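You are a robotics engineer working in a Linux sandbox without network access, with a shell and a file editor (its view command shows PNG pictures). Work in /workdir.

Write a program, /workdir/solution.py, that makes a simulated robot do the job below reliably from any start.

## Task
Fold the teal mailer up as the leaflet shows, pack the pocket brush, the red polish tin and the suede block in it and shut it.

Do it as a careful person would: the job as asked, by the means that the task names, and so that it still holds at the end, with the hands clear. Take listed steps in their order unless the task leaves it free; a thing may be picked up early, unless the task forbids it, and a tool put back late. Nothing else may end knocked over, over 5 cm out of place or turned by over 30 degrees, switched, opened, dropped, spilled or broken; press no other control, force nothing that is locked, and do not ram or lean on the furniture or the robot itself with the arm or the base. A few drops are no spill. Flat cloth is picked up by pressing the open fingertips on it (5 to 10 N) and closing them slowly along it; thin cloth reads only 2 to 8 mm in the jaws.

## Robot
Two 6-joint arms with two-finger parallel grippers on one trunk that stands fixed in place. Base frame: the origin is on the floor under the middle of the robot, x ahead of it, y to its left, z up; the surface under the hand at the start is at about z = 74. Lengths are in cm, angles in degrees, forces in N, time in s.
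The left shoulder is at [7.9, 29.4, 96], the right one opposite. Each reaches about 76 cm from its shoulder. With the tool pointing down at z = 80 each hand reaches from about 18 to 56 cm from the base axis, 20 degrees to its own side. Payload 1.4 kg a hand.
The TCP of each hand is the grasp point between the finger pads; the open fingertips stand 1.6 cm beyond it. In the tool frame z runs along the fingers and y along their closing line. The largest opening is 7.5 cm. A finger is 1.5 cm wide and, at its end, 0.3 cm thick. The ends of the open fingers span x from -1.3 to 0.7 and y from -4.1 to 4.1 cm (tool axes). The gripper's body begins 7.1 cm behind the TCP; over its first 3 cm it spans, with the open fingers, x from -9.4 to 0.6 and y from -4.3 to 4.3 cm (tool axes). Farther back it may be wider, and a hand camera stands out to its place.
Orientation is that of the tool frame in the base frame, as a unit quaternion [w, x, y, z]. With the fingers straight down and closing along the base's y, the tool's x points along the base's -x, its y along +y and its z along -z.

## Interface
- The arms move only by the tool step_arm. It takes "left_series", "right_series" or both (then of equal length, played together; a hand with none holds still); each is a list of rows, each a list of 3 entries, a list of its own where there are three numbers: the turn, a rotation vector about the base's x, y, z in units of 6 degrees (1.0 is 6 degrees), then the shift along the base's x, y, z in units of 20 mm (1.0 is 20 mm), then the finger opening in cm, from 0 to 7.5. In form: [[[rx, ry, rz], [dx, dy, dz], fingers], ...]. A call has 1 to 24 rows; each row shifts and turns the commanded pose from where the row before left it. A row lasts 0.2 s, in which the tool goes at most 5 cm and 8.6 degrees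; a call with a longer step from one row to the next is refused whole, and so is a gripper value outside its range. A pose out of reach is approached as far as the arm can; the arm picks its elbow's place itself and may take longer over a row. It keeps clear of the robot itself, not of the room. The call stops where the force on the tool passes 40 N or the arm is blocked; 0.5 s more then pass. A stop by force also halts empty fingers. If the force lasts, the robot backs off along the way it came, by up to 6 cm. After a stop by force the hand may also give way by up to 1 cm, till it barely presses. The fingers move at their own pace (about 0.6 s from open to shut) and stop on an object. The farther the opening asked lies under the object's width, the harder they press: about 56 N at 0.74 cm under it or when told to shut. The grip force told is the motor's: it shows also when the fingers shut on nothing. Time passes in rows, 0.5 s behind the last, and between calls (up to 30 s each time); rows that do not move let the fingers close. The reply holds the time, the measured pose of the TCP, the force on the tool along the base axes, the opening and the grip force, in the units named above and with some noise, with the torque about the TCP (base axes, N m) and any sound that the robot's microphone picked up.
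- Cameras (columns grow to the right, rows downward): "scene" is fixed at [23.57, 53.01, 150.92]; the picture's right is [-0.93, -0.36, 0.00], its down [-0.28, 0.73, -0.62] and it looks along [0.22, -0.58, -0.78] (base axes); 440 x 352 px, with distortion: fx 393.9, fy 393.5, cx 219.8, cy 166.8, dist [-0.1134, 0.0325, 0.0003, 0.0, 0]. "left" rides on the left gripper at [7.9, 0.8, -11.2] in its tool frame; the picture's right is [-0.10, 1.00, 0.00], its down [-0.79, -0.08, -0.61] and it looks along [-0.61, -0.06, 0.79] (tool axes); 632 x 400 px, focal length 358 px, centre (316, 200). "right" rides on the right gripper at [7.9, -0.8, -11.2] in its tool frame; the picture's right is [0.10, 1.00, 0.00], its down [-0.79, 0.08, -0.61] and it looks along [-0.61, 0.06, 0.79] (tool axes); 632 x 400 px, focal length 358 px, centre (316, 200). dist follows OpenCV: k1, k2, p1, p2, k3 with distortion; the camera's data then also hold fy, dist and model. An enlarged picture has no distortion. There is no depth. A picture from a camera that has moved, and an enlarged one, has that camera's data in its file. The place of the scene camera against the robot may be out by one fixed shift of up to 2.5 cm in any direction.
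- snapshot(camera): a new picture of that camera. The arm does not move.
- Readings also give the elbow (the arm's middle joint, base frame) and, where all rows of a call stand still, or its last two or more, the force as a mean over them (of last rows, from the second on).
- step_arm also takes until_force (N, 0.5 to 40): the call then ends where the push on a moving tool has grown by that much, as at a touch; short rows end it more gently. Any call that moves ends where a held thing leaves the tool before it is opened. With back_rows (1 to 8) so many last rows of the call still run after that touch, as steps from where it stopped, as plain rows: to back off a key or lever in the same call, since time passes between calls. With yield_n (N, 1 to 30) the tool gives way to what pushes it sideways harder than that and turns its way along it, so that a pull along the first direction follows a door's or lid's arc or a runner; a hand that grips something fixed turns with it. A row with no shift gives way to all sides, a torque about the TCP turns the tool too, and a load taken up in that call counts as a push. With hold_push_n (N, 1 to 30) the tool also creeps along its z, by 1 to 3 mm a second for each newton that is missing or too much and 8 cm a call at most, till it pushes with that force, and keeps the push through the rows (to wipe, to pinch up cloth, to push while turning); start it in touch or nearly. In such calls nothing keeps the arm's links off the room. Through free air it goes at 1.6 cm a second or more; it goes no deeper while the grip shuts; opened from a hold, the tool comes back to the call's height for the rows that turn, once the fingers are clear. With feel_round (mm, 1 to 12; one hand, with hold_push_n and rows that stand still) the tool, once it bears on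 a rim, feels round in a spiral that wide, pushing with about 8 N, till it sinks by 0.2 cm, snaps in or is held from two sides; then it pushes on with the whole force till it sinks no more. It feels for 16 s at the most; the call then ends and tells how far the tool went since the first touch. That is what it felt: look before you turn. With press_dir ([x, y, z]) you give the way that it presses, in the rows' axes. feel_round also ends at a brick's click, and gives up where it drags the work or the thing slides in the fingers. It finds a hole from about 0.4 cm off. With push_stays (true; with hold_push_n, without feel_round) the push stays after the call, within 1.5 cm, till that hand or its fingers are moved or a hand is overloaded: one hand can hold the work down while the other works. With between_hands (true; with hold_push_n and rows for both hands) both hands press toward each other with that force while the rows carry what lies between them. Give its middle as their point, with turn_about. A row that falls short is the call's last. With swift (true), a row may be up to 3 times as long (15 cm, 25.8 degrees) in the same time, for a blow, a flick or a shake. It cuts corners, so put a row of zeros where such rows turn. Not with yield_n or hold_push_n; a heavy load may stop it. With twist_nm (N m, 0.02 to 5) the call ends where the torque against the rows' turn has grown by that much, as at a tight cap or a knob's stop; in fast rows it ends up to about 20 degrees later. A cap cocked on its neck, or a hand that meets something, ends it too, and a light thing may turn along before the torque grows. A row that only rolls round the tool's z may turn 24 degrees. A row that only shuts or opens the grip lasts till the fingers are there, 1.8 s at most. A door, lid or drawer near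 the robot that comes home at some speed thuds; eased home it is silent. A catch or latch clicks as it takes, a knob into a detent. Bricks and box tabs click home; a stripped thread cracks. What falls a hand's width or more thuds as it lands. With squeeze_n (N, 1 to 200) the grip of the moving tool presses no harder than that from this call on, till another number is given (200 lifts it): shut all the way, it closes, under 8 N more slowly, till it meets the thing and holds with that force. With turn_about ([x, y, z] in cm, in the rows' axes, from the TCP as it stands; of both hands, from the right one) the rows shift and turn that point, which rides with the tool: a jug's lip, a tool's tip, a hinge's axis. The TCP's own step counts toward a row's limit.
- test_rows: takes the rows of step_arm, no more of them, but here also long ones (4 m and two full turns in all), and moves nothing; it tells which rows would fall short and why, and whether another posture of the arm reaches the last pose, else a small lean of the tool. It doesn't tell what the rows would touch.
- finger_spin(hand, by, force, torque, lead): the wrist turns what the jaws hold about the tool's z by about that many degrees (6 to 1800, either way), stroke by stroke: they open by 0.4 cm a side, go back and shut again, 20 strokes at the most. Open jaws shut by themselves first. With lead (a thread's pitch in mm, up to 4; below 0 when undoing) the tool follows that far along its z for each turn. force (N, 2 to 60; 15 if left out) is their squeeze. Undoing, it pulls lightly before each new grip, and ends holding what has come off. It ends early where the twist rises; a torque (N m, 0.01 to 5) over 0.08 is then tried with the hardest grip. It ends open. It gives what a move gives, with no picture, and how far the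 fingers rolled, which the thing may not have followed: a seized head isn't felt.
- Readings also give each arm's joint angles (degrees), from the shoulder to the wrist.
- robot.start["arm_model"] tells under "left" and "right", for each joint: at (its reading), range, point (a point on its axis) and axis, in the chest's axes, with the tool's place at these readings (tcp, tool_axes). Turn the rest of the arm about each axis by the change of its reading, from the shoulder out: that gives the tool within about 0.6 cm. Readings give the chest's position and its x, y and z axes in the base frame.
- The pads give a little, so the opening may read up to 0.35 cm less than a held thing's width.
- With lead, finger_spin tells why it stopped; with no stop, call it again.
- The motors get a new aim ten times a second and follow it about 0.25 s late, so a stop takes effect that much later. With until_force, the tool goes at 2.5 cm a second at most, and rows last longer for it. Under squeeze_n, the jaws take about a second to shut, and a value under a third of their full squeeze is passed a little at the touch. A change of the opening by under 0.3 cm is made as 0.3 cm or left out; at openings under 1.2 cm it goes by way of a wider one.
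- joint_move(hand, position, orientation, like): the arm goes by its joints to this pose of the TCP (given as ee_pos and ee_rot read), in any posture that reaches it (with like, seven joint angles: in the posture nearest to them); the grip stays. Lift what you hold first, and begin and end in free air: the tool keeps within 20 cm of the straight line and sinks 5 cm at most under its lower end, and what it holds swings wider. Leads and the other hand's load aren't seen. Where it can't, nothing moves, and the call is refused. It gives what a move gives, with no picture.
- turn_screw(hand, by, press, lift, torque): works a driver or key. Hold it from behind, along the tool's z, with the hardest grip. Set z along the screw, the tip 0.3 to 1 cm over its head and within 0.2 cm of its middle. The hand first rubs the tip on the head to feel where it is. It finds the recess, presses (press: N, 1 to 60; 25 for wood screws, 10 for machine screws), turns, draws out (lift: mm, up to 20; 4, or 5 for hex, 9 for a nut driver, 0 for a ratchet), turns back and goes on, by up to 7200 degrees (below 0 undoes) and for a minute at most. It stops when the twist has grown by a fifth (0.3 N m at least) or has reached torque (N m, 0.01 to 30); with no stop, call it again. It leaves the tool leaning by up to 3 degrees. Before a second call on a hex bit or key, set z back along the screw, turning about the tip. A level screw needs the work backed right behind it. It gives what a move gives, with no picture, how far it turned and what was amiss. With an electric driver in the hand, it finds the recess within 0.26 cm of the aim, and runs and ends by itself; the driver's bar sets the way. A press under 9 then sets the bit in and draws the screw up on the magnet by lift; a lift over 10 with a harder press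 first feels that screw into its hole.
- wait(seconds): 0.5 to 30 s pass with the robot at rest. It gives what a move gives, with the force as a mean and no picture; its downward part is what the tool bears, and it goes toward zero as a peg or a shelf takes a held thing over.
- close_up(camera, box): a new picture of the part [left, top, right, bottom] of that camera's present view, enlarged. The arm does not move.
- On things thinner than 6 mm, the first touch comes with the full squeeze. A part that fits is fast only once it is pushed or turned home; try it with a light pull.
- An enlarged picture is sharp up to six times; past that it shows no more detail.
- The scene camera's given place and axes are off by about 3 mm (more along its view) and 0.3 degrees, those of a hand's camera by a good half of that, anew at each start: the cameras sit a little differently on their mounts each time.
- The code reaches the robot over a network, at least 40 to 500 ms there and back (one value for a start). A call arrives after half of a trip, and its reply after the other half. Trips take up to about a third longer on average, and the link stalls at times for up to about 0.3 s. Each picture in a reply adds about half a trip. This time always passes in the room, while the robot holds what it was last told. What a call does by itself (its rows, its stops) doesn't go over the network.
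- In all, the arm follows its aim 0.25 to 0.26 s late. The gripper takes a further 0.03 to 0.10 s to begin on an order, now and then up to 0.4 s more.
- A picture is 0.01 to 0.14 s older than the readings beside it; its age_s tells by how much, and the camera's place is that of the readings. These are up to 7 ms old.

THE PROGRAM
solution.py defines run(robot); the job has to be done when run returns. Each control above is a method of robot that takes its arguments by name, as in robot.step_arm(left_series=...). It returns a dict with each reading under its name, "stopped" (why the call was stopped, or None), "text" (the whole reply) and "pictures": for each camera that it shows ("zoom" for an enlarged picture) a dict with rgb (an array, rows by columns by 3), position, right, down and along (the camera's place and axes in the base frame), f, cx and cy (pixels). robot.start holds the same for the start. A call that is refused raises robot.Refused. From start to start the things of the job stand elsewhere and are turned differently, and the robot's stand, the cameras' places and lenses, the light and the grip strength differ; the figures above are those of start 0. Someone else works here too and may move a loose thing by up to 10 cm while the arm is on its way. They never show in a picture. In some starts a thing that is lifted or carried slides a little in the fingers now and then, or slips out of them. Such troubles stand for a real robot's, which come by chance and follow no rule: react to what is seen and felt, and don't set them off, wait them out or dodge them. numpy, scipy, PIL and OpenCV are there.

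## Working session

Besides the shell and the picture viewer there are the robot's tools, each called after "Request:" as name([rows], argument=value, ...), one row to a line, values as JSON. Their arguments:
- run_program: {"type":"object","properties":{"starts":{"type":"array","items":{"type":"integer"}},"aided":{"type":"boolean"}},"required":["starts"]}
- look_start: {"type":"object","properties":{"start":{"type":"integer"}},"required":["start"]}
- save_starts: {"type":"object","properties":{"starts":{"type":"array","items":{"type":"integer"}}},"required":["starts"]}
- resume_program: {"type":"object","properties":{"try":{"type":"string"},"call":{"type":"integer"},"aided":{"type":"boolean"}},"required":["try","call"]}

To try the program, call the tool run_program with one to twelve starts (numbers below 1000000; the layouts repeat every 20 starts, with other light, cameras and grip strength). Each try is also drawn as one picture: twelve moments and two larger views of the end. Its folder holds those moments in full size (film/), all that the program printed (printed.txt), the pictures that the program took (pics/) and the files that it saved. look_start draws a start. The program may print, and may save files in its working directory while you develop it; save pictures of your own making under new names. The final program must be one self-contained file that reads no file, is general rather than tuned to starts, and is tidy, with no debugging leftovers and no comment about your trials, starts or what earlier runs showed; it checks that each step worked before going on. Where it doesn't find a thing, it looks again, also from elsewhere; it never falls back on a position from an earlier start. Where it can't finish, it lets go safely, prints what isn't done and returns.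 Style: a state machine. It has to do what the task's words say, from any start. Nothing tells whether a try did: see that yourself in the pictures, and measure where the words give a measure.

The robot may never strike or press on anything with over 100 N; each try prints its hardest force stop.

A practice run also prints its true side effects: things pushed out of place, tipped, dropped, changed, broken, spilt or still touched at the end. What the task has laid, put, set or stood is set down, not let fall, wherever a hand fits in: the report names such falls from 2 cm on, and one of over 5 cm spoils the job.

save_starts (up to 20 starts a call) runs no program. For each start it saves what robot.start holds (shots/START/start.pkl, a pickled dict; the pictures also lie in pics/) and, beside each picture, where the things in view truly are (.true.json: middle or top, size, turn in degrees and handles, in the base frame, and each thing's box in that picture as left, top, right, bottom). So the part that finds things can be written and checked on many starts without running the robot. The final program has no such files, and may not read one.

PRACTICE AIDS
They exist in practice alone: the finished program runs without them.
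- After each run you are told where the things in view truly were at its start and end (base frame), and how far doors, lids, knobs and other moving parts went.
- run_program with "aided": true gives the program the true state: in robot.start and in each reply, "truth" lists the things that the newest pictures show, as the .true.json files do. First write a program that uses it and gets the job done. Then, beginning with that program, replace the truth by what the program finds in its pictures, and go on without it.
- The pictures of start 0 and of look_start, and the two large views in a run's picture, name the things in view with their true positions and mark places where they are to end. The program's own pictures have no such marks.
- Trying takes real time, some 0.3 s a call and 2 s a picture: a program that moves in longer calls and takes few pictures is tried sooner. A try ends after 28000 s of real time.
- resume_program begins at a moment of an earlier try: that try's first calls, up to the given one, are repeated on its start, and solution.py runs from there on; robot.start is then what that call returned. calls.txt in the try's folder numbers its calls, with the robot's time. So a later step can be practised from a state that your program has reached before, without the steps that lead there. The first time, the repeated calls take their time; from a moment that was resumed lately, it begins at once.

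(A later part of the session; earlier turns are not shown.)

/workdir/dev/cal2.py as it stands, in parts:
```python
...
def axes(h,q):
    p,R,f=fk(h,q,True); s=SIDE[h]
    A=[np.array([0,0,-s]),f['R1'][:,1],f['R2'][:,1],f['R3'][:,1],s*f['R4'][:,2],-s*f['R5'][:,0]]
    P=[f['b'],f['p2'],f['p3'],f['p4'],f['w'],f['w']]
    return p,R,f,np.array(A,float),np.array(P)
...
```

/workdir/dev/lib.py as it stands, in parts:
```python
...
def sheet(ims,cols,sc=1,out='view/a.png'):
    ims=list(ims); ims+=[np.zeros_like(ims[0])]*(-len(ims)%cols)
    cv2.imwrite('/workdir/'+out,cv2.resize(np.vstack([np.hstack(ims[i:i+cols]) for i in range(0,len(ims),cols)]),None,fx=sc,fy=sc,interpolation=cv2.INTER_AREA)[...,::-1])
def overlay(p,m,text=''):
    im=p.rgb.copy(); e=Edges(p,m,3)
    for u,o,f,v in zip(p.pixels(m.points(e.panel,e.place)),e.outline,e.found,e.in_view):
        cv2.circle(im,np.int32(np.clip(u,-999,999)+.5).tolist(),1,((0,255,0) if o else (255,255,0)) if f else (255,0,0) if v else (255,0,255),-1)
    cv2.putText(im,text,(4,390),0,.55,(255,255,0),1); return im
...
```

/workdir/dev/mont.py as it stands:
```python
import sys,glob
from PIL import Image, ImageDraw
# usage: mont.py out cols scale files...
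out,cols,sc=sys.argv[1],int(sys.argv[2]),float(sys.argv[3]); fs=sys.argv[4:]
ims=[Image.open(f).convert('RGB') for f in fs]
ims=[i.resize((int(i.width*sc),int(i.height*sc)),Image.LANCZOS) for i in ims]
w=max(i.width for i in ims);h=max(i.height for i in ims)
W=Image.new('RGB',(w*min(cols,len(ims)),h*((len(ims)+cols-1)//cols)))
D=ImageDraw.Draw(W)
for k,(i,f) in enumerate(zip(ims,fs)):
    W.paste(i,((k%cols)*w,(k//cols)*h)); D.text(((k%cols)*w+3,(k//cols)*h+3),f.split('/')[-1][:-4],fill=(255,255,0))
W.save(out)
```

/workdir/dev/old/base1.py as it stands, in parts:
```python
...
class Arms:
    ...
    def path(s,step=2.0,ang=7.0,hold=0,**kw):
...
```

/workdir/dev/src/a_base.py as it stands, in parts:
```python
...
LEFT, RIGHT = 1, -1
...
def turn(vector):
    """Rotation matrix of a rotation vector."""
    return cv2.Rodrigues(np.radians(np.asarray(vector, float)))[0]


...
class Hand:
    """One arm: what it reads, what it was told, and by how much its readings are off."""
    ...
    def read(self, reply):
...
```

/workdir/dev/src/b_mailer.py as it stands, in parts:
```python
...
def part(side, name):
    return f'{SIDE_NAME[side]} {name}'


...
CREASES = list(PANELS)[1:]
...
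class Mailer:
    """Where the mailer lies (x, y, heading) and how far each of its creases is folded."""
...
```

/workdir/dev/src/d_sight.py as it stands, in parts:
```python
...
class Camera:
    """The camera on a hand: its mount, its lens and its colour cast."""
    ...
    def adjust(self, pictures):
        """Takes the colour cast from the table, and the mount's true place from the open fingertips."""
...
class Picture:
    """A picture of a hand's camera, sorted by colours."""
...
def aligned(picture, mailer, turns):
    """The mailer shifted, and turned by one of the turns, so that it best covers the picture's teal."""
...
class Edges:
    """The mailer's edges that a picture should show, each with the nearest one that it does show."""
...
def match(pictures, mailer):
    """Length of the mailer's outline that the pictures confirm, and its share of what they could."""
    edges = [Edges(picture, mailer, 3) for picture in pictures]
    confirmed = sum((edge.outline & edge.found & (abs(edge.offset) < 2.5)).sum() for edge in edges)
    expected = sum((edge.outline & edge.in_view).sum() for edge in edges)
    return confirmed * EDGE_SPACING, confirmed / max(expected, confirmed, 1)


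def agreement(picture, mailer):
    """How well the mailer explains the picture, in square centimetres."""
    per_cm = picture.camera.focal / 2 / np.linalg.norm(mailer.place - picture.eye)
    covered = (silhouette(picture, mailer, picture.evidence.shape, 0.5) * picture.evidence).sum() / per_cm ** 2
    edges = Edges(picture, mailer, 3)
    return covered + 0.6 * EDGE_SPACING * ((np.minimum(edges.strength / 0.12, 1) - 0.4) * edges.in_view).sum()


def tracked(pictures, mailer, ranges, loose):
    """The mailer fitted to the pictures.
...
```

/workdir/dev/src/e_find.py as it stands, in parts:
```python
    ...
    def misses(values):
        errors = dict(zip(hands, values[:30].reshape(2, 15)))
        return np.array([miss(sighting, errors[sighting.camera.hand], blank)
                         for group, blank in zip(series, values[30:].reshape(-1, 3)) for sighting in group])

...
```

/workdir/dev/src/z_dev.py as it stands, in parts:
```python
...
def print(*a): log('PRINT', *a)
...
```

View /workdir/runs/119_start307/film.png

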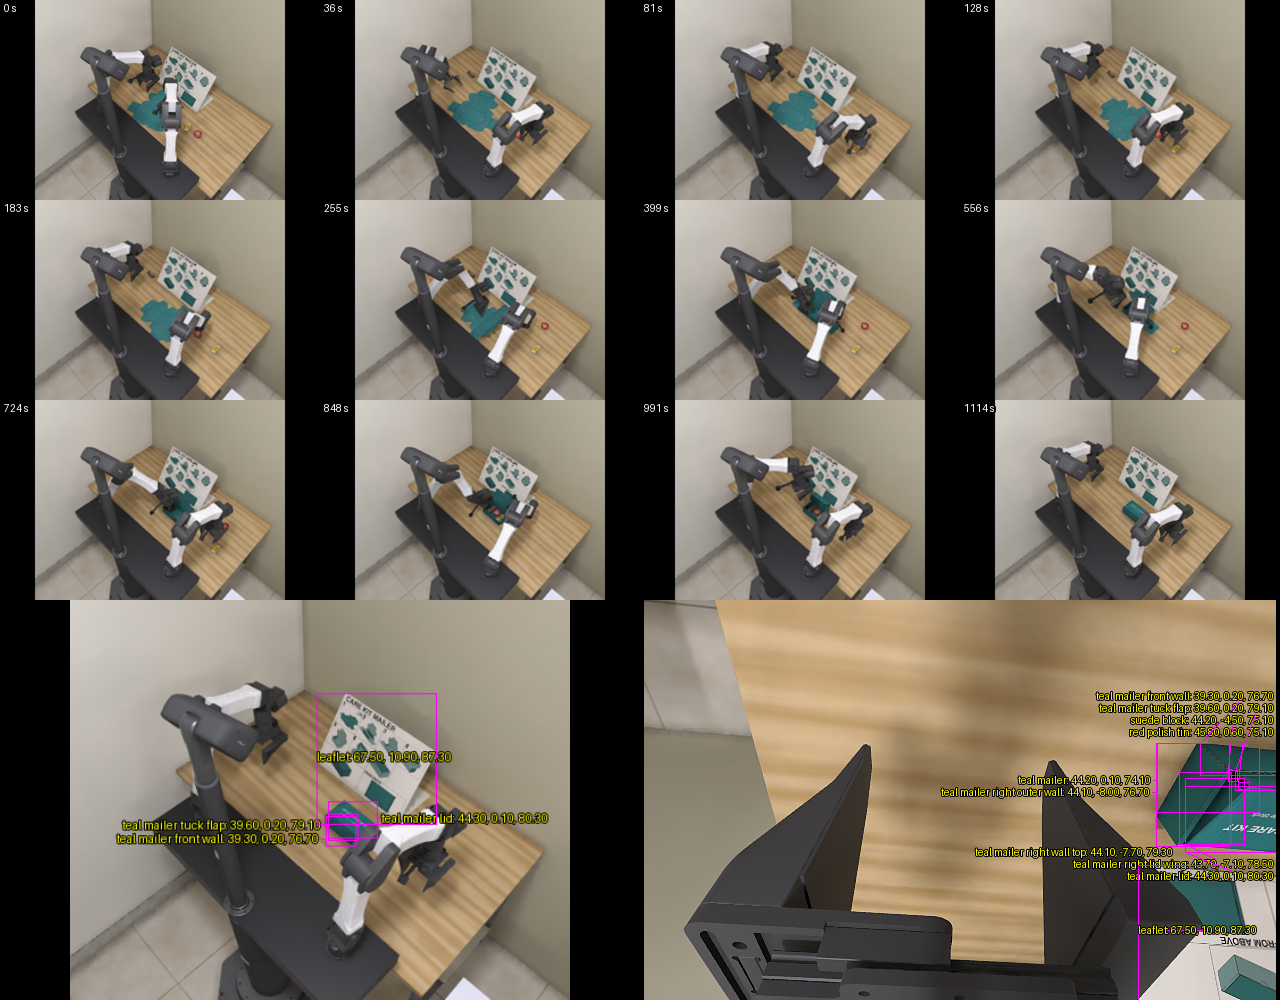

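```bash
cd /workdir && P=runs/119_start307/pics; python3 dev/mont.py view/a.png 2 1 $P/616_right.png $P/622_right.png $P/633_left.png $P/635_left.png; cat dev/src/f_bench.py | sed -n '/def look/,/^    def [a-z_]*(/p' | head -80
```

```text
    def look(self, hand, ranges=None, bearings=(50,)):
        """Brings the mailer's place and folds up to date; ranges tells which creases may stand how far off."""
        points = self.mailer.points()
        middle = (points.min(axis=0) + points.max(axis=0)) / 2
        distance = 31 + 0.5 * (middle[2] - TABLE) + 0.2 * np.ptp(points, axis=0).max()
        spare = [angle for angle in (60, 25, 90, 0) if min(abs(angle - np.array(bearings))) > 12]
        pictures = []
        for picture in self.views(hand, middle, distance, [*bearings, *spare]):
            pictures.append(picture)
            if len(pictures) >= len(bearings) and self.follow(pictures[-2:], ranges or {}):
                return
        if not (pictures and self.follow(pictures[-1:], ranges or {})):
            raise Setback('the mailer does not look as it should')

    def follow(self, pictures, ranges):
```

View /workdir/view/a.png

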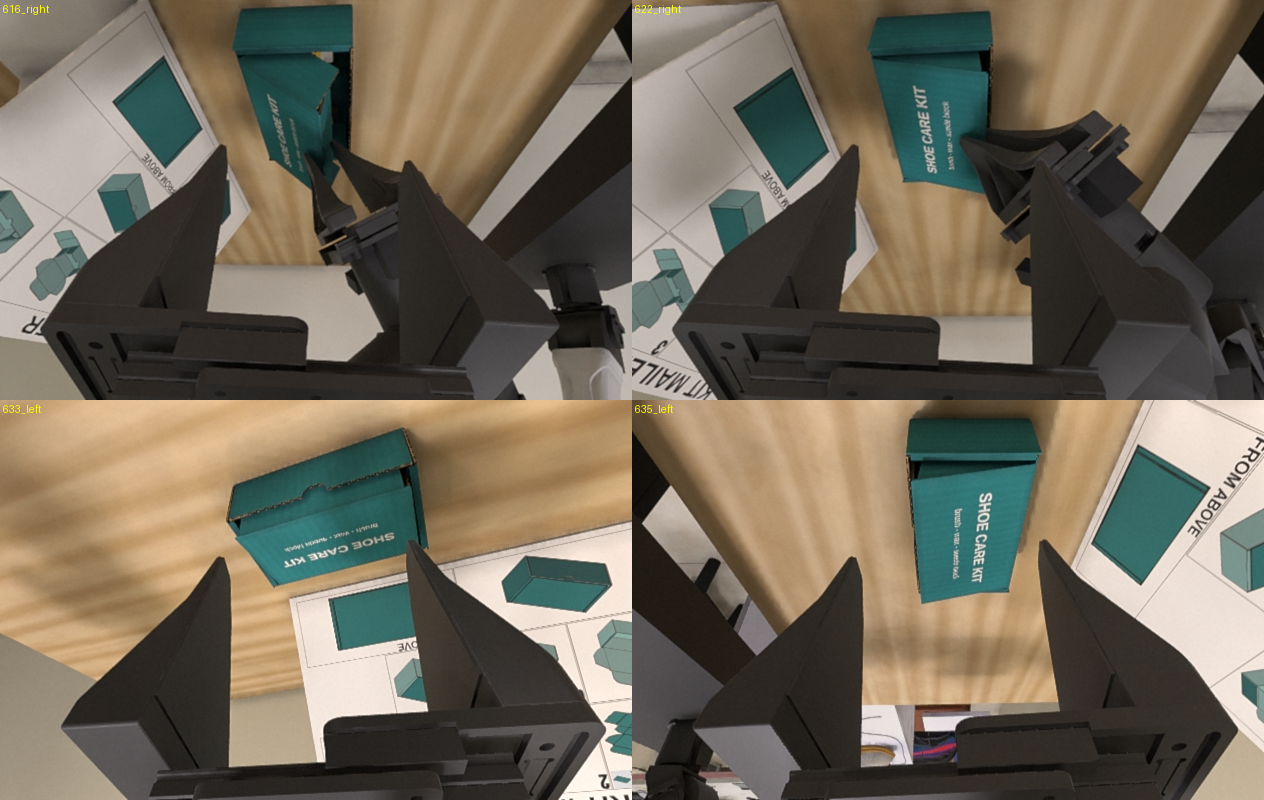

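```bash
cd /workdir && sed -n '/    def follow/,/^    def [a-z_]*(self.*look/p' dev/src/f_bench.py | head -60; cat dev/src/d_sight.py; cat runs/119_start307/pics/633_left.json; cat dev/lidtest.py | head -40
```

```text
    def follow(self, pictures, ranges):
        """Fits the mailer to the pictures; tells whether it fits."""
        loose = [name for name in CREASES if self.mailer[name] and name not in self.locked]
        fits = []
        for turns in (None, range(-12, 13, 4), range(-90, 91, 6)):
            start = aligned(pictures[-1], aligned(pictures[-1], self.mailer, turns), (0,)) if turns else self.mailer
            fit = tracked(pictures, start, ranges, loose)
            fits.append((*match(pictures, fit), fit))
            if fits[-1][0] > 15 and fits[-1][1] > 0.85:
                break
        length, share, fit = max(fits, key=lambda entry: entry[0] * entry[1])
        if length > 15 and share > 0.65:
            self.mailer = fit
        return self.mailer is fit


def home_pose(hand):
    return vec(32, 34 * hand.side, 94), pointing(-Z, -X)


# ---------------------------------------------------------------- pictures

WOOD_COLOUR = np.array([1.25, 1.0, 0.66])
# From the hand's place: the corners of a finger and of the gripper's body, and the top of an open fingertip.
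FINGER_CORNERS = [np.array(corners) for corners in (
    [(0.6, 0, 0), (0.6, 0.3, 0), (0.6, 1.0, -3.6), (0.6, 0, -3.6), (-0.6, 0, 0), (-4.0, 0, -3.6)],
    [(0.6, 1.0, -3.6), (0.6, 2.4, -7), (0.6, 2.0, -9), (0.6, 0, -9), (0.6, 0, -3.6), (-4.0, 0, -3.6), (-7, 0, -7)])]
BODY_CORNERS = np.array([(x, y, z) for x, z in ((0.6, -7.8), (0.6, -12)) for y in (-5.6, 5.6)])
TIP_MARKS = np.array([(0.55, -3.93, 0), (0.55, 3.93, 0)])


def shot_axes(shot):
    return Rotation.from_matrix(np.column_stack([shot['right'], shot['down'], shot['along']])).as_matrix()


def fill(canvas, pixels):
    cv2.fillPoly(canvas, [np.int32(np.round(np.clip(pixels, -4000, 4000) * 16))], 1, shift=4)


def hull(pixels):
    return cv2.convexHull(np.float32(pixels))[:, 0]


def grown(mask, by):
    return cv2.dilate(np.uint8(mask), cv2.getStructuringElement(cv2.MORPH_ELLIPSE, (2 * by + 1,) * 2)) > 0


def sampled(image, pixels, order=0):
    return map_coordinates(image, [pixels[..., 1], pixels[..., 0]], order=order, cval=0)


class Camera:
    """The camera on a hand: its mount, its lens and its colour cast."""

    def __init__(self, hand, shot):
        tcp, R = hand.reading
        self.hand = hand
        self.mount = R.T @ (shot['position'] - tcp) - FINGERTIP
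        self.axes = R.T @ shot_axes(shot)
        self.focal, self.centre = shot['f'], np.array([shot['cx'], shot['cy']]) - 0.5
        self.shift, self.gains = np.zeros(3), np.ones(3)

    def pixels(self, points):
        """Where points given in the camera's own axes show."""
        return points[..., :2] / np.maximum(points[..., 2:], 1.0) * self.focal + self.centre

    def own_pixels(self, points, shift=None):
        """Where points that ride with the hand show."""
        return self.pixels((points - self.mount - (self.shift if shift is None else shift)) @ self.axes)

    def pose_at(self, q, errors=None):
        errors = self.hand.errors if errors is None else errors
        place, R = self.hand.pose_at(q, errors)
        return place + R @ (self.mount + self.shift), R @ turn(errors[12:]) @ self.axes

    def adjust(self, pictures):
        """Takes the colour cast from the table, and the mount's true place from the open fingertips."""
        wood = []
        for picture in pictures:
            pixels = picture.pixels(np.array([(x, y, TABLE) for x in range(30, 56) for y in range(-36, 37)], float))
            colours = np.column_stack([sampled(picture.rgb[..., i], pixels) for i in range(3)]).astype(float)
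            wood.append(colours[(colours[:, 0] > np.maximum(colours[:, 1], 70)) & ~sampled(picture.hidden, pixels)])
        wood = np.vstack(wood)
        if len(wood):
            self.gains = WOOD_COLOUR / np.median(wood / np.maximum(wood[:, 1:2], 1), axis=0)
        green = np.float32(np.percentile([picture.rgb[..., 1] for picture in pictures], 80, axis=0))
        tips = np.array([find_tip(green, pixel) for pixel in self.own_pixels(TIP_MARKS, np.zeros(3))])
        if np.isfinite(tips).all():
            self.shift = least_squares(lambda shift: (self.own_pixels(TIP_MARKS, shift) - tips).ravel(), np.zeros(3)).x


def find_tip(green, expected):
    """The pixel at the top of the dark fingertip that stands up near the expected one."""
    left, top = np.int32(expected) - 24
    patch = cv2.resize(green[top:top + 54, left:left + 48], None, fx=4, fy=4, interpolation=cv2.INTER_CUBIC)
    dark, light = np.percentile(patch[-30:], 12), np.median(patch[:40])
    _, labels = cv2.connectedComponents(np.uint8(patch < (dark + light) / 2))
    rows, columns = np.nonzero(labels == np.bincount(labels[-1], minlength=2)[1:].argmax() + 1)
    if light < 1.5 * dark + 10 or len(rows) < 500 or rows[12] < 4:
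        return np.nan, np.nan
    return left + (columns[rows < rows[12] + 24].mean() + 0.5) / 4 - 0.5, top + rows[12] / 4 - 0.5


class Picture:
    """A picture of a hand's camera, sorted by colours."""

    def __init__(self, camera, shot, gap, other_arm):
        R = shot_axes(shot) @ camera.axes.T
        q = arm_joints(camera.hand.side, shot['position'] - R @ (camera.mount + FINGERTIP), R)
        self.camera, self.q = camera, camera.hand.q if q is None else q
        self.rgb, self.gap, self.other_arm = np.uint8(shot['rgb']), gap, other_arm
        self.develop()

    def develop(self):
        """Works the picture out with what is now known of its camera."""
        self.eye, self.axes = self.camera.pose_at(self.q)
        gripper, self.hidden = self.robot_masks()
        red, green, blue = cv2.split(cv2.GaussianBlur(np.float32(self.rgb * self.camera.gains), (0, 0), 0.7))
        cool, warm = (green - red) / (green + red + 12), (red - blue) / (red + blue + 12)
        light = (red + green + blue) / 3
        woody = (abs(cv2.blur(cool, (3, 3)) + 0.115) < 0.039) & (abs(cv2.blur(warm, (3, 3)) - 0.31) < 0.095)
        usual = np.percentile(light[woody & ~self.hidden], 65) if (woody & ~self.hidden).mean() > 0.02 else 130
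        around = cv2.morphologyEx(np.minimum(light, np.float32(usual)), cv2.MORPH_CLOSE, np.ones((75, 75)))
        self.teal = (cool > 0.12) & ~gripper
        self.wood = woody & (light > 0.52 * around) & (light > 0.35 * usual) & ~self.hidden
        self.red = (cool < -0.27) & (light > 0.2 * usual) & ~self.hidden
        self.yellow = (warm > 0.5) & (cool > -0.22) & (light > 0.27 * usual) & ~self.hidden
        self.dark = (light < 0.68 * usual) & ~(self.wood | self.teal | self.red | self.yellow | self.hidden)
        self.backdrop = (cool < 0.08) & (light > 0.45 * usual) & ~self.hidden
        self.tealness = (green - red) / np.float32(usual)
        self.evidence = cv2.resize(np.float32(self.teal) - self.backdrop, None, fx=0.5, fy=0.5,
                                   interpolation=cv2.INTER_AREA)

    def robot_masks(self):
        """Where the picture's own gripper shows, and where that or the other arm does."""
        gripper, arm = np.zeros((2, *self.rgb.shape[:2]), np.uint8)
        fill(gripper, hull(self.camera.own_pixels(BODY_CORNERS)))
        for corners, side in itertools.product(FINGER_CORNERS, (1, -1)):
            fill(gripper, hull(self.camera.own_pixels((corners + self.gap / 2 * Y) * [1, side, 1])))
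        centres = (self.other_arm[:, :3] - self.eye) @ self.axes
        for centre, radius in zip(centres, self.other_arm[:, 3]):
            if centre[2] > radius + 2:
                size = self.camera.focal * (radius + 0.5) * np.linalg.norm(centre) / centre[2] ** 2
                cv2.circle(arm, np.int32(self.camera.pixels(centre)).tolist(), int(size), 1, -1)
        return gripper > 0, grown(gripper, 4) | (arm > 0)

    def pixels(self, points):
        return self.camera.pixels((points - self.eye) @ self.axes)

    def screened(self, mailer, place):
        """Where the robot, or card that stands before this place, hides what lies there."""
        canvas = np.uint8(self.hidden)
        for outline, R, shift in zip(mailer.outlines(), mailer.turns, mailer.shifts):
            if ((self.eye - shift) @ R[:, 2]) * ((place - shift) @ R[:, 2]) < 0:
                fill(canvas, self.pixels(outline))
        return canvas > 0

    def ground(self, pixel, height=0.0):
        """The place at this height over the table that shows at the pixel."""
        ray = self.axes @ np.append((pixel - self.camera.centre) / self.camera.focal, 1)
        return self.eye + ray * (TABLE + height - self.eye[2]) / min(ray[2], -0.05)


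# ---------------------------------------------------------------- following the mailer

def silhouette(picture, mailer, shape, scale, border=(0, 0)):
    canvas = np.zeros(shape, np.uint8)
    for outline in mailer.outlines():
        fill(canvas, (picture.pixels(outline) + 0.5) * scale - 0.5 + border)
    return canvas


def aligned(picture, mailer, turns):
    """The mailer shifted, and turned by one of the turns, so that it best covers the picture's teal."""
    evidence = cv2.resize(picture.evidence, None, fx=0.5, fy=0.5, interpolation=cv2.INTER_AREA)
    border = np.array([60, 45])
    rows, columns = np.indices(2 * border[::-1] + 1)
    farness = np.hypot(columns - border[0], rows - border[1])
    options = []
    for twist in turns:
        turned = mailer.moved({'heading': twist})
        cover = silhouette(picture, turned, evidence.shape + 2 * border[::-1], 0.25, border)
        scores = cv2.matchTemplate(np.float32(cover), evidence, cv2.TM_CCORR) - farness
        row, column = np.unravel_index(scores.argmax(), scores.shape)
        options.append((scores.max() - abs(wrapped(twist)) / 10, twist, 4 * (border - [column, row])))
    _, twist, shift = max(options, key=lambda option: option[0])
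    middle = mailer.points().mean(axis=0)
    step = picture.ground(picture.pixels(middle) + shift, middle[2] - TABLE) - middle
    return mailer.moved({'x': step[0], 'y': step[1], 'heading': twist})


class Edges:
    """The mailer's edges that a picture should show, each with the nearest one that it does show."""

    def __init__(self, picture, mailer, reach):
        rays = picture.eye - mailer.points(EDGE_PANEL, EDGE_PLACE)
        facing = (rays * mailer.turns[EDGE_PANEL, :, 2]).sum(axis=1) / np.linalg.norm(rays, axis=1)
        before = mailer.first_hit(picture.eye, mailer.points(EDGE_PANEL, EDGE_PLACE - 0.15 * EDGE_OUT))
        beyond = mailer.first_hit(picture.eye, mailer.points(EDGE_PANEL, EDGE_PLACE + 0.4 * EDGE_OUT))
        keep = (abs(facing) > 0.12) & (before > -0.1) & (abs(beyond) > 0.15) & (rays @ picture.axes[:, 2] < -5)
        self.picture, self.panel, out = picture, EDGE_PANEL[keep], EDGE_OUT[keep]
        self.place = EDGE_PLACE[keep] + np.sign(facing[keep, None]) * CARD / 2 * Z
        self.outline = np.isinf(beyond[keep])

        pixels, ahead, outward = (picture.pixels(mailer.points(self.panel, self.place + 0.05 * step))
                                  for step in (0, np.cross(Z, out), out))
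        across = (ahead - pixels)[:, ::-1] * [1, -1]
        across *= np.sign((across * (outward - pixels)).sum(axis=1, keepdims=True))
        self.across = across / (np.linalg.norm(across, axis=1, keepdims=True) + 1e-9)

        steps = np.arange(-reach - 4, reach + 5)
        line = pixels[:, None] + steps[:, None] * self.across[:, None]
        tealness, teal, backdrop = (sampled(picture.tealness, line, 1), sampled(picture.teal, line),
                                    sampled(picture.backdrop, line))
        fall = np.pad(tealness[:, :-2] - tealness[:, 2:], ((0, 0), (1, 1)))
        fall = np.where(self.outline[:, None], fall, abs(fall))
        plausible = teal[:, 1:-7] & np.where(self.outline[:, None], backdrop[:, 8:], teal[:, 8:])
        peaks = plausible & (fall[:, 4:-4] >= fall[:, 3:-5]) & (fall[:, 4:-4] >= fall[:, 5:-3])
        best = (np.where(peaks, fall[:, 4:-4], 0) / (1 + (steps[4:-4] / reach) ** 2)).argmax(axis=1)
        index = np.arange(len(best))
        low, top, high = (fall[index, best + k] for k in (3, 4, 5))
        self.offset = best - reach + np.clip(0.5 * (low - high) / (low - 2 * top + high - 1e-9), -0.5, 0.5)
        self.target = pixels + self.offset[:, None] * self.across
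        self.strength = np.where(peaks[index, best], top, 0)
        self.found = self.strength > 0.04
        known = teal | backdrop
        self.in_view = known[:, reach - 1] & known[:, reach + 9]

    def misses(self, mailer):
        """By how many pixels each edge of this mailer misses the one found for it."""
        return ((self.picture.pixels(mailer.points(self.panel, self.place)) - self.target) * self.across).sum(axis=1)


def refined(pictures, mailer, spreads, reaches):
    """Fits the values named in spreads to the pictures' edges. Returns the mailer and the information on them."""
    prior = np.diag(1 / np.array(list(spreads.values())) ** 2)
    start, information = mailer, prior
    for reach in reaches:
        edges = [Edges(picture, mailer, reach) for picture in pictures]
        trust = np.concatenate([edge.found * np.where(edge.outline, 1, 0.4 * (reach < 8)) for edge in edges])
        misses, *nudged = (np.concatenate([edge.misses(option) for edge in edges])
                           for option in [mailer] + [mailer.moved({name: 0.01}) for name in spreads])
        slopes, scale = (np.array(nudged) - misses).T / 0.01, max(0.8, reach / 4)
        gone, step = np.array([mailer[name] - start[name] for name in spreads]), np.zeros(len(spreads))
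        for _ in range(6):
            weights = trust / (1 + ((misses + slopes @ step) / scale) ** 2) / (2 * scale) ** 2
            information = slopes.T @ (slopes * weights[:, None]) + prior
            step = -np.linalg.solve(information, slopes.T @ (weights * misses) + prior @ gone)
        mailer = mailer.moved(dict(zip(spreads, step)))
    return mailer, information


def match(pictures, mailer):
    """Length of the mailer's outline that the pictures confirm, and its share of what they could."""
    edges = [Edges(picture, mailer, 3) for picture in pictures]
    confirmed = sum((edge.outline & edge.found & (abs(edge.offset) < 2.5)).sum() for edge in edges)
    expected = sum((edge.outline & edge.in_view).sum() for edge in edges)
    return confirmed * EDGE_SPACING, confirmed / max(expected, confirmed, 1)


def agreement(picture, mailer):
    """How well the mailer explains the picture, in square centimetres."""
    per_cm = picture.camera.focal / 2 / np.linalg.norm(mailer.place - picture.eye)
    covered = (silhouette(picture, mailer, picture.evidence.shape, 0.5) * picture.evidence).sum() / per_cm ** 2
    edges = Edges(picture, mailer, 3)
    return covered + 0.6 * EDGE_SPACING * ((np.minimum(edges.strength / 0.12, 1) - 0.4) * edges.in_view).sum()


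def tracked(pictures, mailer, ranges, loose):
    """The mailer fitted to the pictures.

    The creases in ranges may stand anywhere within theirs; the loose ones may be a little off.
    """
    spreads = {'x': 1.0, 'y': 1.0, 'heading': 3.0, **dict.fromkeys(loose, 2.5), **dict.fromkeys(ranges, 5.0)}
    mailer, _ = refined(pictures, mailer, spreads, (20, 12, 7))
    for _ in range(2 if ranges else 0):
        for name, (low, high) in ranges.items():
            options = [mailer] + [mailer.but({name: angle}) for angle in np.arange(low, high + 1, 5.0)]
            mailer = max(options, key=lambda option: sum(agreement(picture, option) for picture in pictures))
        mailer, _ = refined(pictures, mailer, spreads, (10, 6))
    return refined(pictures, mailer, spreads, (4, 3))[0]
{"position": [22.23, 5.67, 103.94], "right": [0.3102, 0.95, 0.0359], "down": [0.575, -0.2175, 0.7887], "along": [0.7571, -0.2239, -0.6137], "f": 358.4, "cx": 316.0, "cy": 200.0, "age_s": 0.028}exec(open('/workdir/dev/lib.py').read())
import importlib.util as iu; sp=iu.spec_from_file_location('l','/workdir/dev/lid2d.py'); l2=iu.module_from_spec(sp); sp.loader.exec_module(l2)
class FH: side=1; pose=goal=(np.zeros(3),None); finger=0
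class FB:
    def __init__(s,m): s.mailer=Mailer(m); s.rows=[]; s.cur=None; s.k=0
    def expect(s,f): s.mailer=s.mailer.but(f)
    def add(s,p,R,o,f,tag): 
        y=R[:,1]*np.sign(R[0,1]); s.rows.append((p[0],p[2],bearing([y[0],y[2]]),o,f[0],f[2],tag))
    def fly(s,h,p,R,o):
        if s.cur: s.go(h,Stop(s.cur[0]+4*Z,push=NO_PUSH),Stop(p+4*Z,R,o),PAUSE,PAUSE,PAUSE,Stop(p),pace=1); return
        s.cur=[p,R,o,NO_PUSH]; s.add(*s.cur,'')
    def go(s,h,*stops,pace=2,**kw):
        s.k+=1
        for j,st in enumerate(stops):
            new=[a if b is None else b for a,b in zip(s.cur,st)]; tw=turn_between(s.cur[1],new[1])
            n=max(1,int(np.ceil(max(np.linalg.norm(new[0]-s.cur[0])/min(pace,.7),np.linalg.norm(tw)/6,np.linalg.norm(new[3]-s.cur[3])/3)-.05)))
            for i in range(1,n+1):
                u=i/n; s.add(s.cur[0]+(new[0]-s.cur[0])*u,turn(tw*u)@s.cur[1],new[2],s.cur[3]+(new[3]-s.cur[3])*u,'%d.%d'%(s.k,j) if i==n else '')
            s.cur=new
        s.rows+= [s.rows[-1][:6]+('',)]*2
def rows_of(fn,L=0,T=66):
    b=FB({'back':90,'lid':L,'tuck':T}); fn(b,FH()); return b.rows
def grid(fn,L=0,T=66,e=.5,**kw):
    rows=rows_of(fn,L,T)
    for ez in (e,0,-e):
        print(' | '.join('%s L%3.0f X%4.1f r%.1f in%4.1f z%3.0f'%('ok' if r['ok'] else '--',r['L'],r['X'],r['reach'],r['entry'] or -9,r['tip']) for r in (l2.sim(rows,ex,ez,L=L,T=T,**kw) for ex in (-e,0,e))))
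```

```bash
cd /workdir && cat dev/lib.py | head -70; sed -n 1,60p dev/src/z_dev.py | cut -c1-200
```

```text
import glob,pickle,sys,os,time
for _f in sorted(glob.glob('/workdir/dev/src/[a-w]_*.py')): exec(compile(open(_f).read(),_f,'exec'))
np.set_printoptions(precision=2,suppress=True,linewidth=170)
def classes(p):
    im=np.full(p.rgb.shape,128,np.uint8)
    for m,c in ((p.backdrop,(230,230,230)),(p.wood,(190,150,100)),(p.dark,(30,30,30)),(p.teal,(0,140,140)),(p.red,(255,0,0)),(p.yellow,(255,255,0))): im[m]=c
    im[p.hidden]=im[p.hidden]//2+np.uint8([60,0,120]); return im
def sheet(ims,cols,sc=1,out='view/a.png'):
    ims=list(ims); ims+=[np.zeros_like(ims[0])]*(-len(ims)%cols)
    cv2.imwrite('/workdir/'+out,cv2.resize(np.vstack([np.hstack(ims[i:i+cols]) for i in range(0,len(ims),cols)]),None,fx=sc,fy=sc,interpolation=cv2.INTER_AREA)[...,::-1])
def overlay(p,m,text=''):
    im=p.rgb.copy(); e=Edges(p,m,3)
    for u,o,f,v in zip(p.pixels(m.points(e.panel,e.place)),e.outline,e.found,e.in_view):
        cv2.circle(im,np.int32(np.clip(u,-999,999)+.5).tolist(),1,((0,255,0) if o else (255,255,0)) if f else (255,0,0) if v else (255,0,255),-1)
    cv2.putText(im,text,(4,390),0,.55,(255,255,0),1); return im
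def load_survey(run):
    T,D=pickle.load(open(f'/workdir/runs/{run}/survey.pkl','rb')); st=pickle.load(open(f'/workdir/shots/{run.split("start")[1]}/start.pkl','rb'))
    H={s:Hand(s,st) for s in (1,-1)}; C={s:Camera(H[s],st['pictures'][H[s].name]) for s in H}
    return T,H,C,[Picture(C[s],shot,7.49,arm_balls(H[-s],*o[-s])) for s,q,r,shot,o in D if s]


# ======== development harness (not part of the final program)
import sys, time, pickle, io, zlib, base64, types, traceback
np.set_printoptions(precision=1, suppress=True, linewidth=200)
_G = globals(); _LOG = open('log.txt', 'w'); _TR = open('trace.txt', 'w'); _SPY = [None]; _JOB = [None]
def log(*a):
    s = ' '.join(map(str, a)); n = _SPY[0].n if _SPY[0] else 0
    for f in (_LOG, _TR): f.write(f'{n} {s}\n'); f.flush()
def trace(s): _TR.write(f'{_SPY[0].n}   {s}\n'); _TR.flush()
def print(*a): log('PRINT', *a)
TRUE_NAME = {'front': 'front wall', 'back': 'back wall', 'lid': 'lid', 'tuck': 'tuck flap'}
for _s in (1, -1):
    for _a, _b in (('outer', 'outer wall'), ('top', 'wall top'), ('inner', 'inner wall'), ('front ear',) * 2, ('back ear',) * 2, ('wing', 'lid wing')):
        TRUE_NAME[part(_s, _a)] = part(_s, _b)
def short(n): return ''.join(w[0] for w in n.split()).upper()
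def tidy(v): return str(np.round(v, 1)).replace('  ', ' ').replace('[ ', '[').replace('. ', ' ').replace('.]', ']').replace('  ', ' ').replace('-0 ', '0 ')
class Spy:
    def __init__(s, robot):
        s.robot = robot; s.start = robot.start; s.Refused = robot.Refused; s.T = {}; s.n = RES0; s.time = 0; s.seen = {}; s.upd(robot.start)
    def upd(s, r):
        for t in r.get('truth', []): s.T[t['name']] = t
        s.now = {t['name'] for t in r.get('truth', [])}; s.time = r.get('time', s.time)
        odd = {k: r[k] for k in r if not k.startswith(('left_', 'right_', 'chest', 'time', 'truth', 'text', 'pictures', 'stopped', 'left joints', 'right joints', 'arm_model')) and 'so far' not in k an
        if odd and not r.get('pictures'): log('NOTE', str(odd)[:200])
        if r.get('stopped'): log('STOP', r['stopped'])
    def __getattr__(s, k):
        def f(**kw):
            s.n += 1; r = getattr(s.robot, k)(**kw); s.upd(r); return r
        return f
    def mailer(s):
        m = s.T.get('teal mailer')
        return m and {'x': m['centre'][0], 'y': m['centre'][1], 'heading': m['yaw'] + 90, **{k: s.T['teal mailer ' + v]['now'] for k, v in TRUE_NAME.items() if 'teal mailer ' + v in s.now}}
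    def changes(s):
        t = s.mailer(); o = []
        if not t: return ''
        m = s.T['teal mailer']; p = np.array([*m['centre'], t['heading'], m['tilt']], float); p[2] -= 74
        if (abs(p - s.seen.get('M', 0)) > [.15, .15, .15, 1.2, 1.2]).any(): s.seen['M'] = p; o.append('M' + tidy(p))
        for k in CREASES:
            if k in t and abs(t[k] - s.seen.get(k, 0)) > 1.5: s.seen[k] = t[k]; o.append('%s=%.0f' % (short(k), t[k]))
        for n, u in s.T.items():
            if not n.startswith('teal') and 'centre' in u:
                p = np.array([*u['centre'], u['yaw'] + 90, u.get('tilt', 0)], float)
                if (abs(p - s.seen.get(n, 0)) > [.2, .2, .15, 3, 3]).any(): s.seen[n] = p; o.append(n.split()[-1] + tidy(p))
        return ' '.join(o)
class _P(pickle.Pickler):
    def persistent_id(s, o):
        if isinstance(o, Spy): return ('spy',)
        if isinstance(o, (type, types.FunctionType)) and _G.get(o.__name__) is o and not o.__module__.startswith(('numpy', 'scipy', 'collections')): return ('g', o.__name__)
        if isinstance(o, types.FunctionType) and '<locals>' in o.__qualname__:
            return ('fn', o.__qualname__, dict(zip(o.__code__.co_freevars, [c.cell_contents for c in o.__closure__ or ()])))
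class _U(pickle.Unpickler):
    def persistent_load(s, p):
        if p[0] == 'spy': return _SPY[0]
        if p[0] == 'g': return _G[p[1]]
        outer, _, inner = p[1].split('.'); code = next(c for c in _ORIG.get(outer, _G[outer]).__code__.co_consts if getattr(c, 'co_name', 0) == inner)
        return types.FunctionType(code, _G, inner, None, tuple(types.CellType(p[2][n]) for n in code.co_freevars))
_ORIG = {}
def dumps(o): b = io.BytesIO(); _P(b, 4).dump(o); return zlib.compress(b.getvalue(), 1)
def loads(b): return _U(io.BytesIO(zlib.decompress(b))).load()
```

```bash
cd /workdir && sed -n '/^class Hand/,/^def /p' dev/src/a_base.py | head -230
```

```text
class Hand:
    """One arm: what it reads, what it was told, and by how much its readings are off."""

    def __init__(self, side, reply):
        self.side, self.name = side, SIDE_NAME[side]
        self.errors = np.zeros(15)  # joint zeros, shoulder's shift and turn, camera's turn
        self.finger = 0.0  # where on the closing line pushes act
        self.adrift = False  # whether a stop has left it unsure what the arm was last told
        self.read(reply)
        self.rest()
        self.opening = min(self.gap, OPEN)

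    def read(self, reply):
        rotation = Rotation.from_quat(np.roll(reply[f'{self.name}_ee_rot'], -1)).as_matrix()
        self.reading = np.array(reply[f'{self.name}_ee_pos'], float), rotation
        self.posture = [float(angle) for angle in reply[f'{self.name}_joint angles']]
        self.q = arm_joints(self.side, *self.reading)
        if self.q is None:
            self.q = np.delete(self.posture, 2)
        self.gap = float(reply[f'{self.name}_finger_gap'])

    def rest(self):
        """Takes the arm's present place as its aim."""
        self.aim, self.told, self.play, self.push = self.q.copy(), self.reading, np.zeros(6), NO_PUSH

    def pose_at(self, q, errors=None):
        errors = self.errors if errors is None else errors
        *_, tcp, R = arm_chain(self.side, q + errors[:6])
        lean, root = turn(errors[9:12]), shoulder(self.side)
        return root + errors[6:9] + lean @ (tcp + R @ FINGERTIP - root), lean @ R

    def joints_for(self, place, R, margin=1.0):
        """Readings at which the fingertips truly have this pose, or None."""
        back, root = turn(-self.errors[9:12]), shoulder(self.side)
        q = arm_joints(self.side, root + back @ (place - R @ FINGERTIP - root - self.errors[6:9]), back @ R)
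        if q is None:
            return None
        q -= self.errors[:6]
        return q if np.all(q > JOINT_LOW + margin) and np.all(q < JOINT_HIGH - margin) else None

    def joints_near(self, place, R, q):
        """Like joints_for, but at a joint's end the hand may lean a little otherwise; q lies close by."""
        def miss(angles):
            reached, reached_R = self.pose_at(angles)
            return np.append(100 * (reached - place), turn_between(R, reached_R))

        exact = self.joints_for(place, R)
        if exact is not None:
            return exact
        low, high = np.maximum(JOINT_LOW + 1, [-180, -180, 18, -180, -180, -180]), JOINT_HIGH - 1
        near = least_squares(miss, np.clip(q, low, high), bounds=(low, high), xtol=1e-4)
        if np.linalg.norm(near.fun) > 12:
            raise Setback(f'the {self.name} hand does not reach {np.round(place)}')
        return near.x

    @property
    def pose(self):
        return self.pose_at(self.q)

    @property
    def goal(self):
        return self.pose_at(self.aim)

    def levers(self, q, finger=0.0):
        """How far a fingertip moves for a radian of each joint; finger is its place on the closing line."""
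        def tip(angles):
            place, R = self.pose_at(angles)
            return place + finger * R[:, 1]
        return np.array([tip(q + 0.01 * step) - tip(q) for step in np.eye(6)]) / np.radians(0.01)

    @property
    def felt(self):
        """The force that the fingertip exerts, from how far the joints lag behind what they were told."""
        told = arm_joints(self.side, *self.told)
        lag = (self.aim if told is None else told) - self.q
        levers = self.levers(self.q, self.finger) / (JOINT_STIFFNESS * JOINT_PLAY)[:, None]
        return np.linalg.lstsq(levers, lag / JOINT_PLAY, rcond=None)[0]

    def order(self, q, push):
        """The pose to ask for so that the arm gets to q, led by as much as its joints stick and give."""
        give = self.levers(q, self.finger) @ push / JOINT_STIFFNESS if push.any() else 0
        return arm_chain(self.side, np.clip(q + self.play + give, JOINT_LOW + 0.5, JOINT_HIGH - 0.5))[3:]

    def row(self, q, opening, push):
        """The row of step_arm for these joint angles; what is too long for one row is left for the next."""
        self.play = np.clip(self.play + 8 * (q - self.aim), -JOINT_PLAY, JOINT_PLAY)
        tcp, R = self.order(q, push)
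        shift, twist = tcp - self.told[0], turn_between(self.told[1], R)
        share = 1 / max(1, np.linalg.norm(shift) / 4.9, np.linalg.norm(twist) / 8.4)
        self.told = self.told[0] + shift * share, turn(twist * share) @ self.told[1]
        self.aim, self.opening, self.push = q, opening, push
        return [list(twist * share / 6), list(shift * share / 2), float(opening)]

    def line(self, stops, pace, swivel=6.0):
        """(joints, opening, push) for each row of a straight way through the stops."""
        q, (place, R), opening, push, way = self.aim, self.goal, self.opening, self.push, []
        for stop in stops:
            end, end_R, opening, end_push = (old if new is None else new
                                             for old, new in zip((place, R, opening, push), stop))
            twist = turn_between(R, end_R)
            count = max(np.linalg.norm(end - place) / pace, np.linalg.norm(twist) / swivel)
            count = max(1, int(np.ceil(max(count, np.linalg.norm(end_push - push) / 3) - 0.05)))
            for share in np.arange(1, count + 1) / count:
                q = self.joints_near(place + (end - place) * share, turn(twist * share) @ R, q)
                way.append((q, opening, push + (end_push - push) * share))
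            place, R, push = end, end_R, end_push
        return way

    def swing(self, ends, opening):
        """Like line, but straight in the joints from one set of angles to the next: for free air."""
        way = []
        for start, end in zip([self.aim] + ends, ends):
            poses = [self.pose_at(q) for q in np.linspace(start, end, 9)]
            count = 8 * max(max(np.linalg.norm(b[0] - a[0]) / 3.2, np.linalg.norm(turn_between(a[1], b[1])) / 6.4)
                            for a, b in zip(poses, poses[1:]))
            way += [(q, opening, NO_PUSH) for q in np.linspace(start, end, 2 + int(count))[1:]]
        return way

    def compliance(self, direction):
        """By how much the fingertip gives way to a newton along the direction."""
        levers = self.levers(self.q, self.finger) @ direction
        return levers @ np.radians(levers / JOINT_STIFFNESS)


class Body:
    """Both arms."""

    def __init__(self, robot):
        self.robot = robot
        self.hands = {side: Hand(side, robot.start) for side in (LEFT, RIGHT)}
        self.clicks = 0

    def play(self, ways, **options):
        """Plays the ways of one or both hands together."""
        length = max(map(len, ways.values()))
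        for first in range(0, length, 24):
            series = {f'{hand.name}_series': [hand.row(*way[min(i, len(way) - 1)])
                                              for i in range(first, min(first + 24, length))]
                      for hand, way in ways.items()}
            try:
                reply = self.robot.step_arm(**series, **options)
            except self.robot.Refused as refusal:
                self.halt(refusal)
            self.clicks += 'click' in str(reply.get('heard'))
            for hand in self.hands.values():
                hand.read(reply)
            stopped = reply['stopped'] or next((reply[key] for key in reply if 'out of reach' in key), None)
            if stopped:
                self.halt(stopped)

    def halt(self, reason):
        for hand in self.hands.values():
            hand.rest()
            hand.adrift = True
        raise Halted(str(reason))

    def anchor(self, hand):
        """Tells the arm outright, in free air, the pose that the rows should have added up to."""
        orientation = np.roll(Rotation.from_matrix(hand.told[1]).as_quat(), 1)
        with suppress(self.robot.Refused):
            hand.read(self.robot.joint_move(hand=hand.name, position=hand.told[0].tolist(), like=hand.posture,
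                                            orientation=orientation.tolist()))
            hand.adrift = False
```

```bash
cd /workdir && cat > dev/endfit.py <<'P'
exec(open('/workdir/dev/lib.py').read())
import json
def shot_of(f):
    d=json.load(open(f[:-4]+'.json')); d={k:np.array(v) if isinstance(v,list) else v for k,v in d.items()}; d['rgb']=cv2.imread(f)[...,::-1].copy(); return d
ST=pickle.load(open(sorted(glob.glob('/workdir/shots/*/start.pkl'))[0],'rb'))
def pictures_of(run):
    fs=sorted([f for f in glob.glob(f'/workdir/runs/{run}/pics/*.png') if 'scene' not in f],key=lambda f:int(os.path.basename(f).split('_')[0]))
    side=LEFT if 'left' in fs[-1] else RIGHT
    h=Hand(side,ST); c=Camera(h,ST['pictures'][h.name])
    mine=[f for f in fs if h.name in f]
    c.adjust([Picture(c,shot_of(f),7.49,np.zeros((0,4))) for f in mine[:6]])
    return [Picture(c,shot_of(f),7.49,np.zeros((0,4))) for f in mine[-2:]]
def fit_cam(p,m):
    for k in range(2):
        a=aligned(p,m,range(-8,9,2)); 
        T=a.axes@m.axes.T; p.eye=m.place+T.T@(p.eye-a.place); p.axes=T.T@p.axes
    for reach in (20,14,10,7,5,4,3):
        e=Edges(p,m,reach); eye,axes=p.eye,p.axes; w=e.found*np.where(e.outline,1,.4*(reach<8))
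        def f(v):
            p.eye=eye+v[:3]; p.axes=turn(v[3:])@axes; return np.append(e.misses(m)*w,v*[1,1,1,.5,.5,.5])
        f(least_squares(f,np.zeros(6),loss='cauchy',f_scale=max(.8,reach/4)).x)
def state(x,y,h,lid,tuck): return Mailer({**dict.fromkeys(CREASES,89.5),'x':x,'y':y,'heading':h,'back':91.5,'lid':lid,'tuck':tuck,part(1,'wing'):90,part(-1,'wing'):90})
if __name__=='__main__':
    P=pictures_of('119_start307'); m=state(44.2,.1,0,75.9,100.4)
    for p in P: fit_cam(p,m)
    print(match(P,m),sum(agreement(p,m) for p in P))
    ims=[overlay(p,m) for p in P]
    for l0 in (91,88,85):
        f=tracked(P,state(44.2,.1,0,l0,179-l0),{'lid':(0,95),'tuck':(30,100)},['lid','tuck',part(1,'wing'),part(-1,'wing')])
        print(l0,[round(f[k],1) for k in ('x','y','heading','lid','tuck')],match(P,f),sum(agreement(p,f) for p in P))
    ims+=[overlay(p,f) for p in P]; sheet(ims,2)
P
python3 dev/endfit.py
```

```text
(np.float64(109.0), np.float64(0.9688888888888889)) 424.21882991506817
91 [np.float64(44.2), np.float64(0.1), np.float64(-0.2), np.float64(89.0), np.float64(84.8)] (np.float64(103.0), np.float64(0.8442622950819673)) 422.12720097792777
88 [np.float64(44.2), np.float64(0.1), np.float64(-0.2), np.float64(89.1), np.float64(84.8)] (np.float64(103.0), np.float64(0.8442622950819673)) 422.67206635082175
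85 [np.float64(44.2), np.float64(0.1), np.float64(-0.0), np.float64(75.6), np.float64(99.5)] (np.float64(108.0), np.float64(0.9557522123893806)) 423.95917272894417
```

View /workdir/view/a.png

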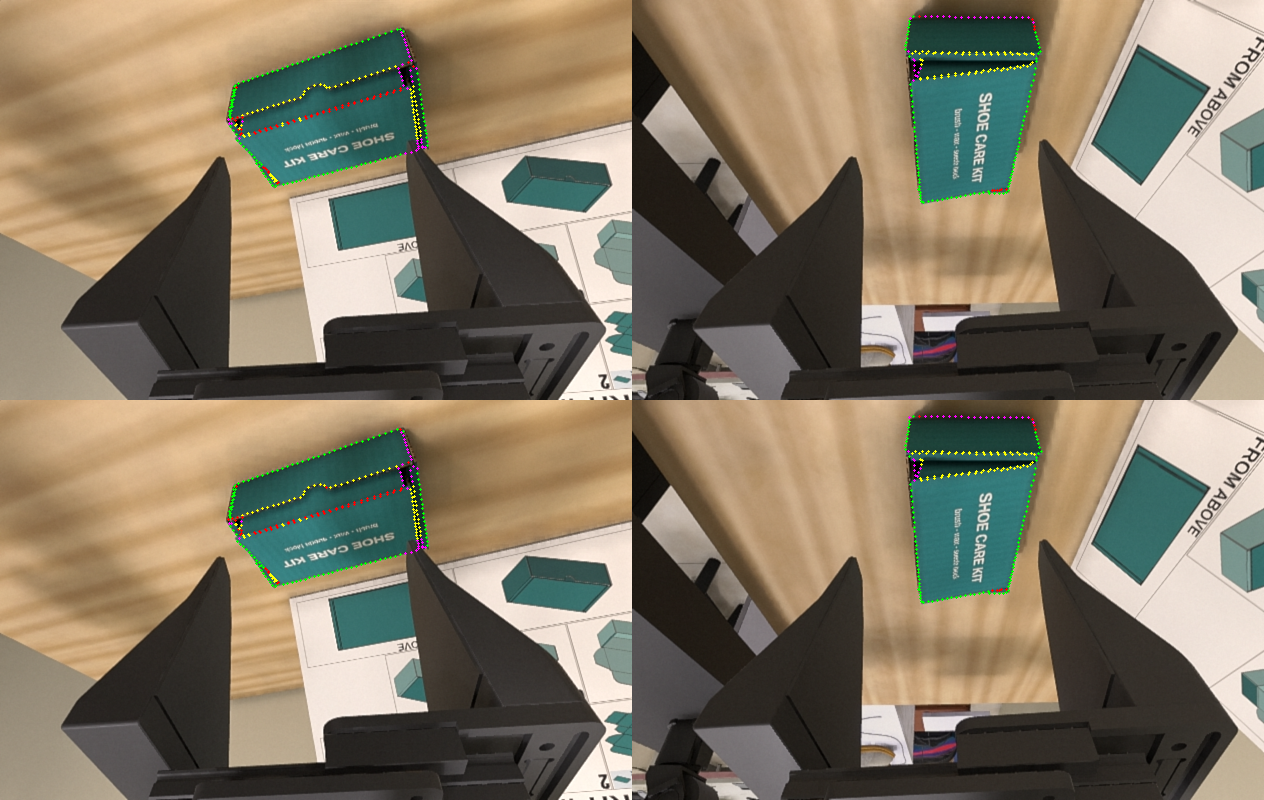

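```bash
cd /workdir && cat > dev/vfit.py <<'P'
__name__='x'; exec(open('/workdir/dev/endfit.py').read())
import re, multiprocessing as mp
ENDS={309:(44.3,-.6,0),310:(43.8,-.1,-2.4),304:(45.4,.3,0),305:(45.05,0,-2.5),307:(44.2,.1,0),311:(45.05,-1.3,-1.8),315:(44,.3,0),317:(43.4,-.8,1.3),319:(43.45,-.2,.4),326:(43.6,-1.1,-2.2),328:(43.45,-.2,-1.8),332:(43.7,1.6,-2.9)}
def one(s):
    run=f'119_start{s}'
    fs=sorted([f for f in glob.glob(f'/workdir/runs/{run}/pics/*.png') if 'scene' not in f],key=lambda f:int(os.path.basename(f).split('_')[0]))
    name='right' if 'left' in fs[-1] else 'left'; h=Hand(LEFT if name=='left' else RIGHT,ST); c=Camera(h,ST['pictures'][name])
    mine=[f for f in fs if name in f]; c.adjust([Picture(c,shot_of(f),7.49,np.zeros((0,4))) for f in mine[:6]])
    return [cv2.putText(shot_of(f)['rgb'][:230,170:450].copy(),f'{s} {os.path.basename(f)[:3]}',(4,16),0,.55,(255,255,0),1) for f in mine[-3:-1]]
with mp.Pool(6) as p: R=p.map(one,ENDS)
sheet([(255*(i/255.)**.75).astype(np.uint8) for r in R for i in r],6)
P
sed -i "s/^__name__='x'; exec(open('\/workdir\/dev\/endfit.py').read())/exec(open('\/workdir\/dev\/endfit.py').read().split('if __name__')[0])/" dev/vfit.py; python3 dev/vfit.py; cat dev/steerstat.py; ls -d runs/10[0-9]_* runs/11[0-8]_* | cut -d_ -f1 | uniq -c
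```

```text
import glob,re,sys
for d in sorted(sum((glob.glob(f'runs/{r}_start*') for r in sys.argv[1:]),[])):
    S={};M=None;out=[];pre=None
    try: L=open(d+'/trace.txt').read().split('\n')
    except: continue
    for l in L:
        if ' saw ' in l or 'DONE' in l: continue
        if 'steer_tuck:6' in l: pre=(dict(S),M)
        tail=l.split(' | ')[-1] if ' | ' in l else l if 'TRUE' in l else ''
        for k,v in re.findall(r'\b([A-Z]+)=(-?\d+)',tail): S[k]=int(v)
        m=re.search(r'\bM\[([^\]]*)\]',tail)
        if m: M=[float(x) for x in m.group(1).split()]
        m=re.search(r'tin\[([^\]]*)\]',tail)
        if m: S['tin']=float(m.group(1).split()[0])
        if 'steer_tuck:6' in l and pre[1]:
            p,m0=pre; out.append(f"LW{p.get('LW')} RW{p.get('RW')} T{p.get('T')} L{p.get('L')} LT{p.get('LT')} RT{p.get('RT')} -> L{S.get('L')} T{S.get('T')} dx{M[0]-m0[0]:.1f} dh{M[3]-m0[3]:.0f} tin{S.get('tin',0)-p.get('tin',0)-M[0]+m0[0]:.1f}")
    print(d[5:],' || '.join(out[:2]))
      1 runs/100
      1 runs/101
      1 runs/102
     12 runs/103
      1 runs/104
      1 runs/105
     12 runs/106
     12 runs/107
      2 runs/108
      1 runs/109
      1 runs/110
      1 runs/111
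      1 runs/112
      1 runs/113
      1 runs/114
      1 runs/115
      1 runs/116
      1 runs/117
      1 runs/118
```

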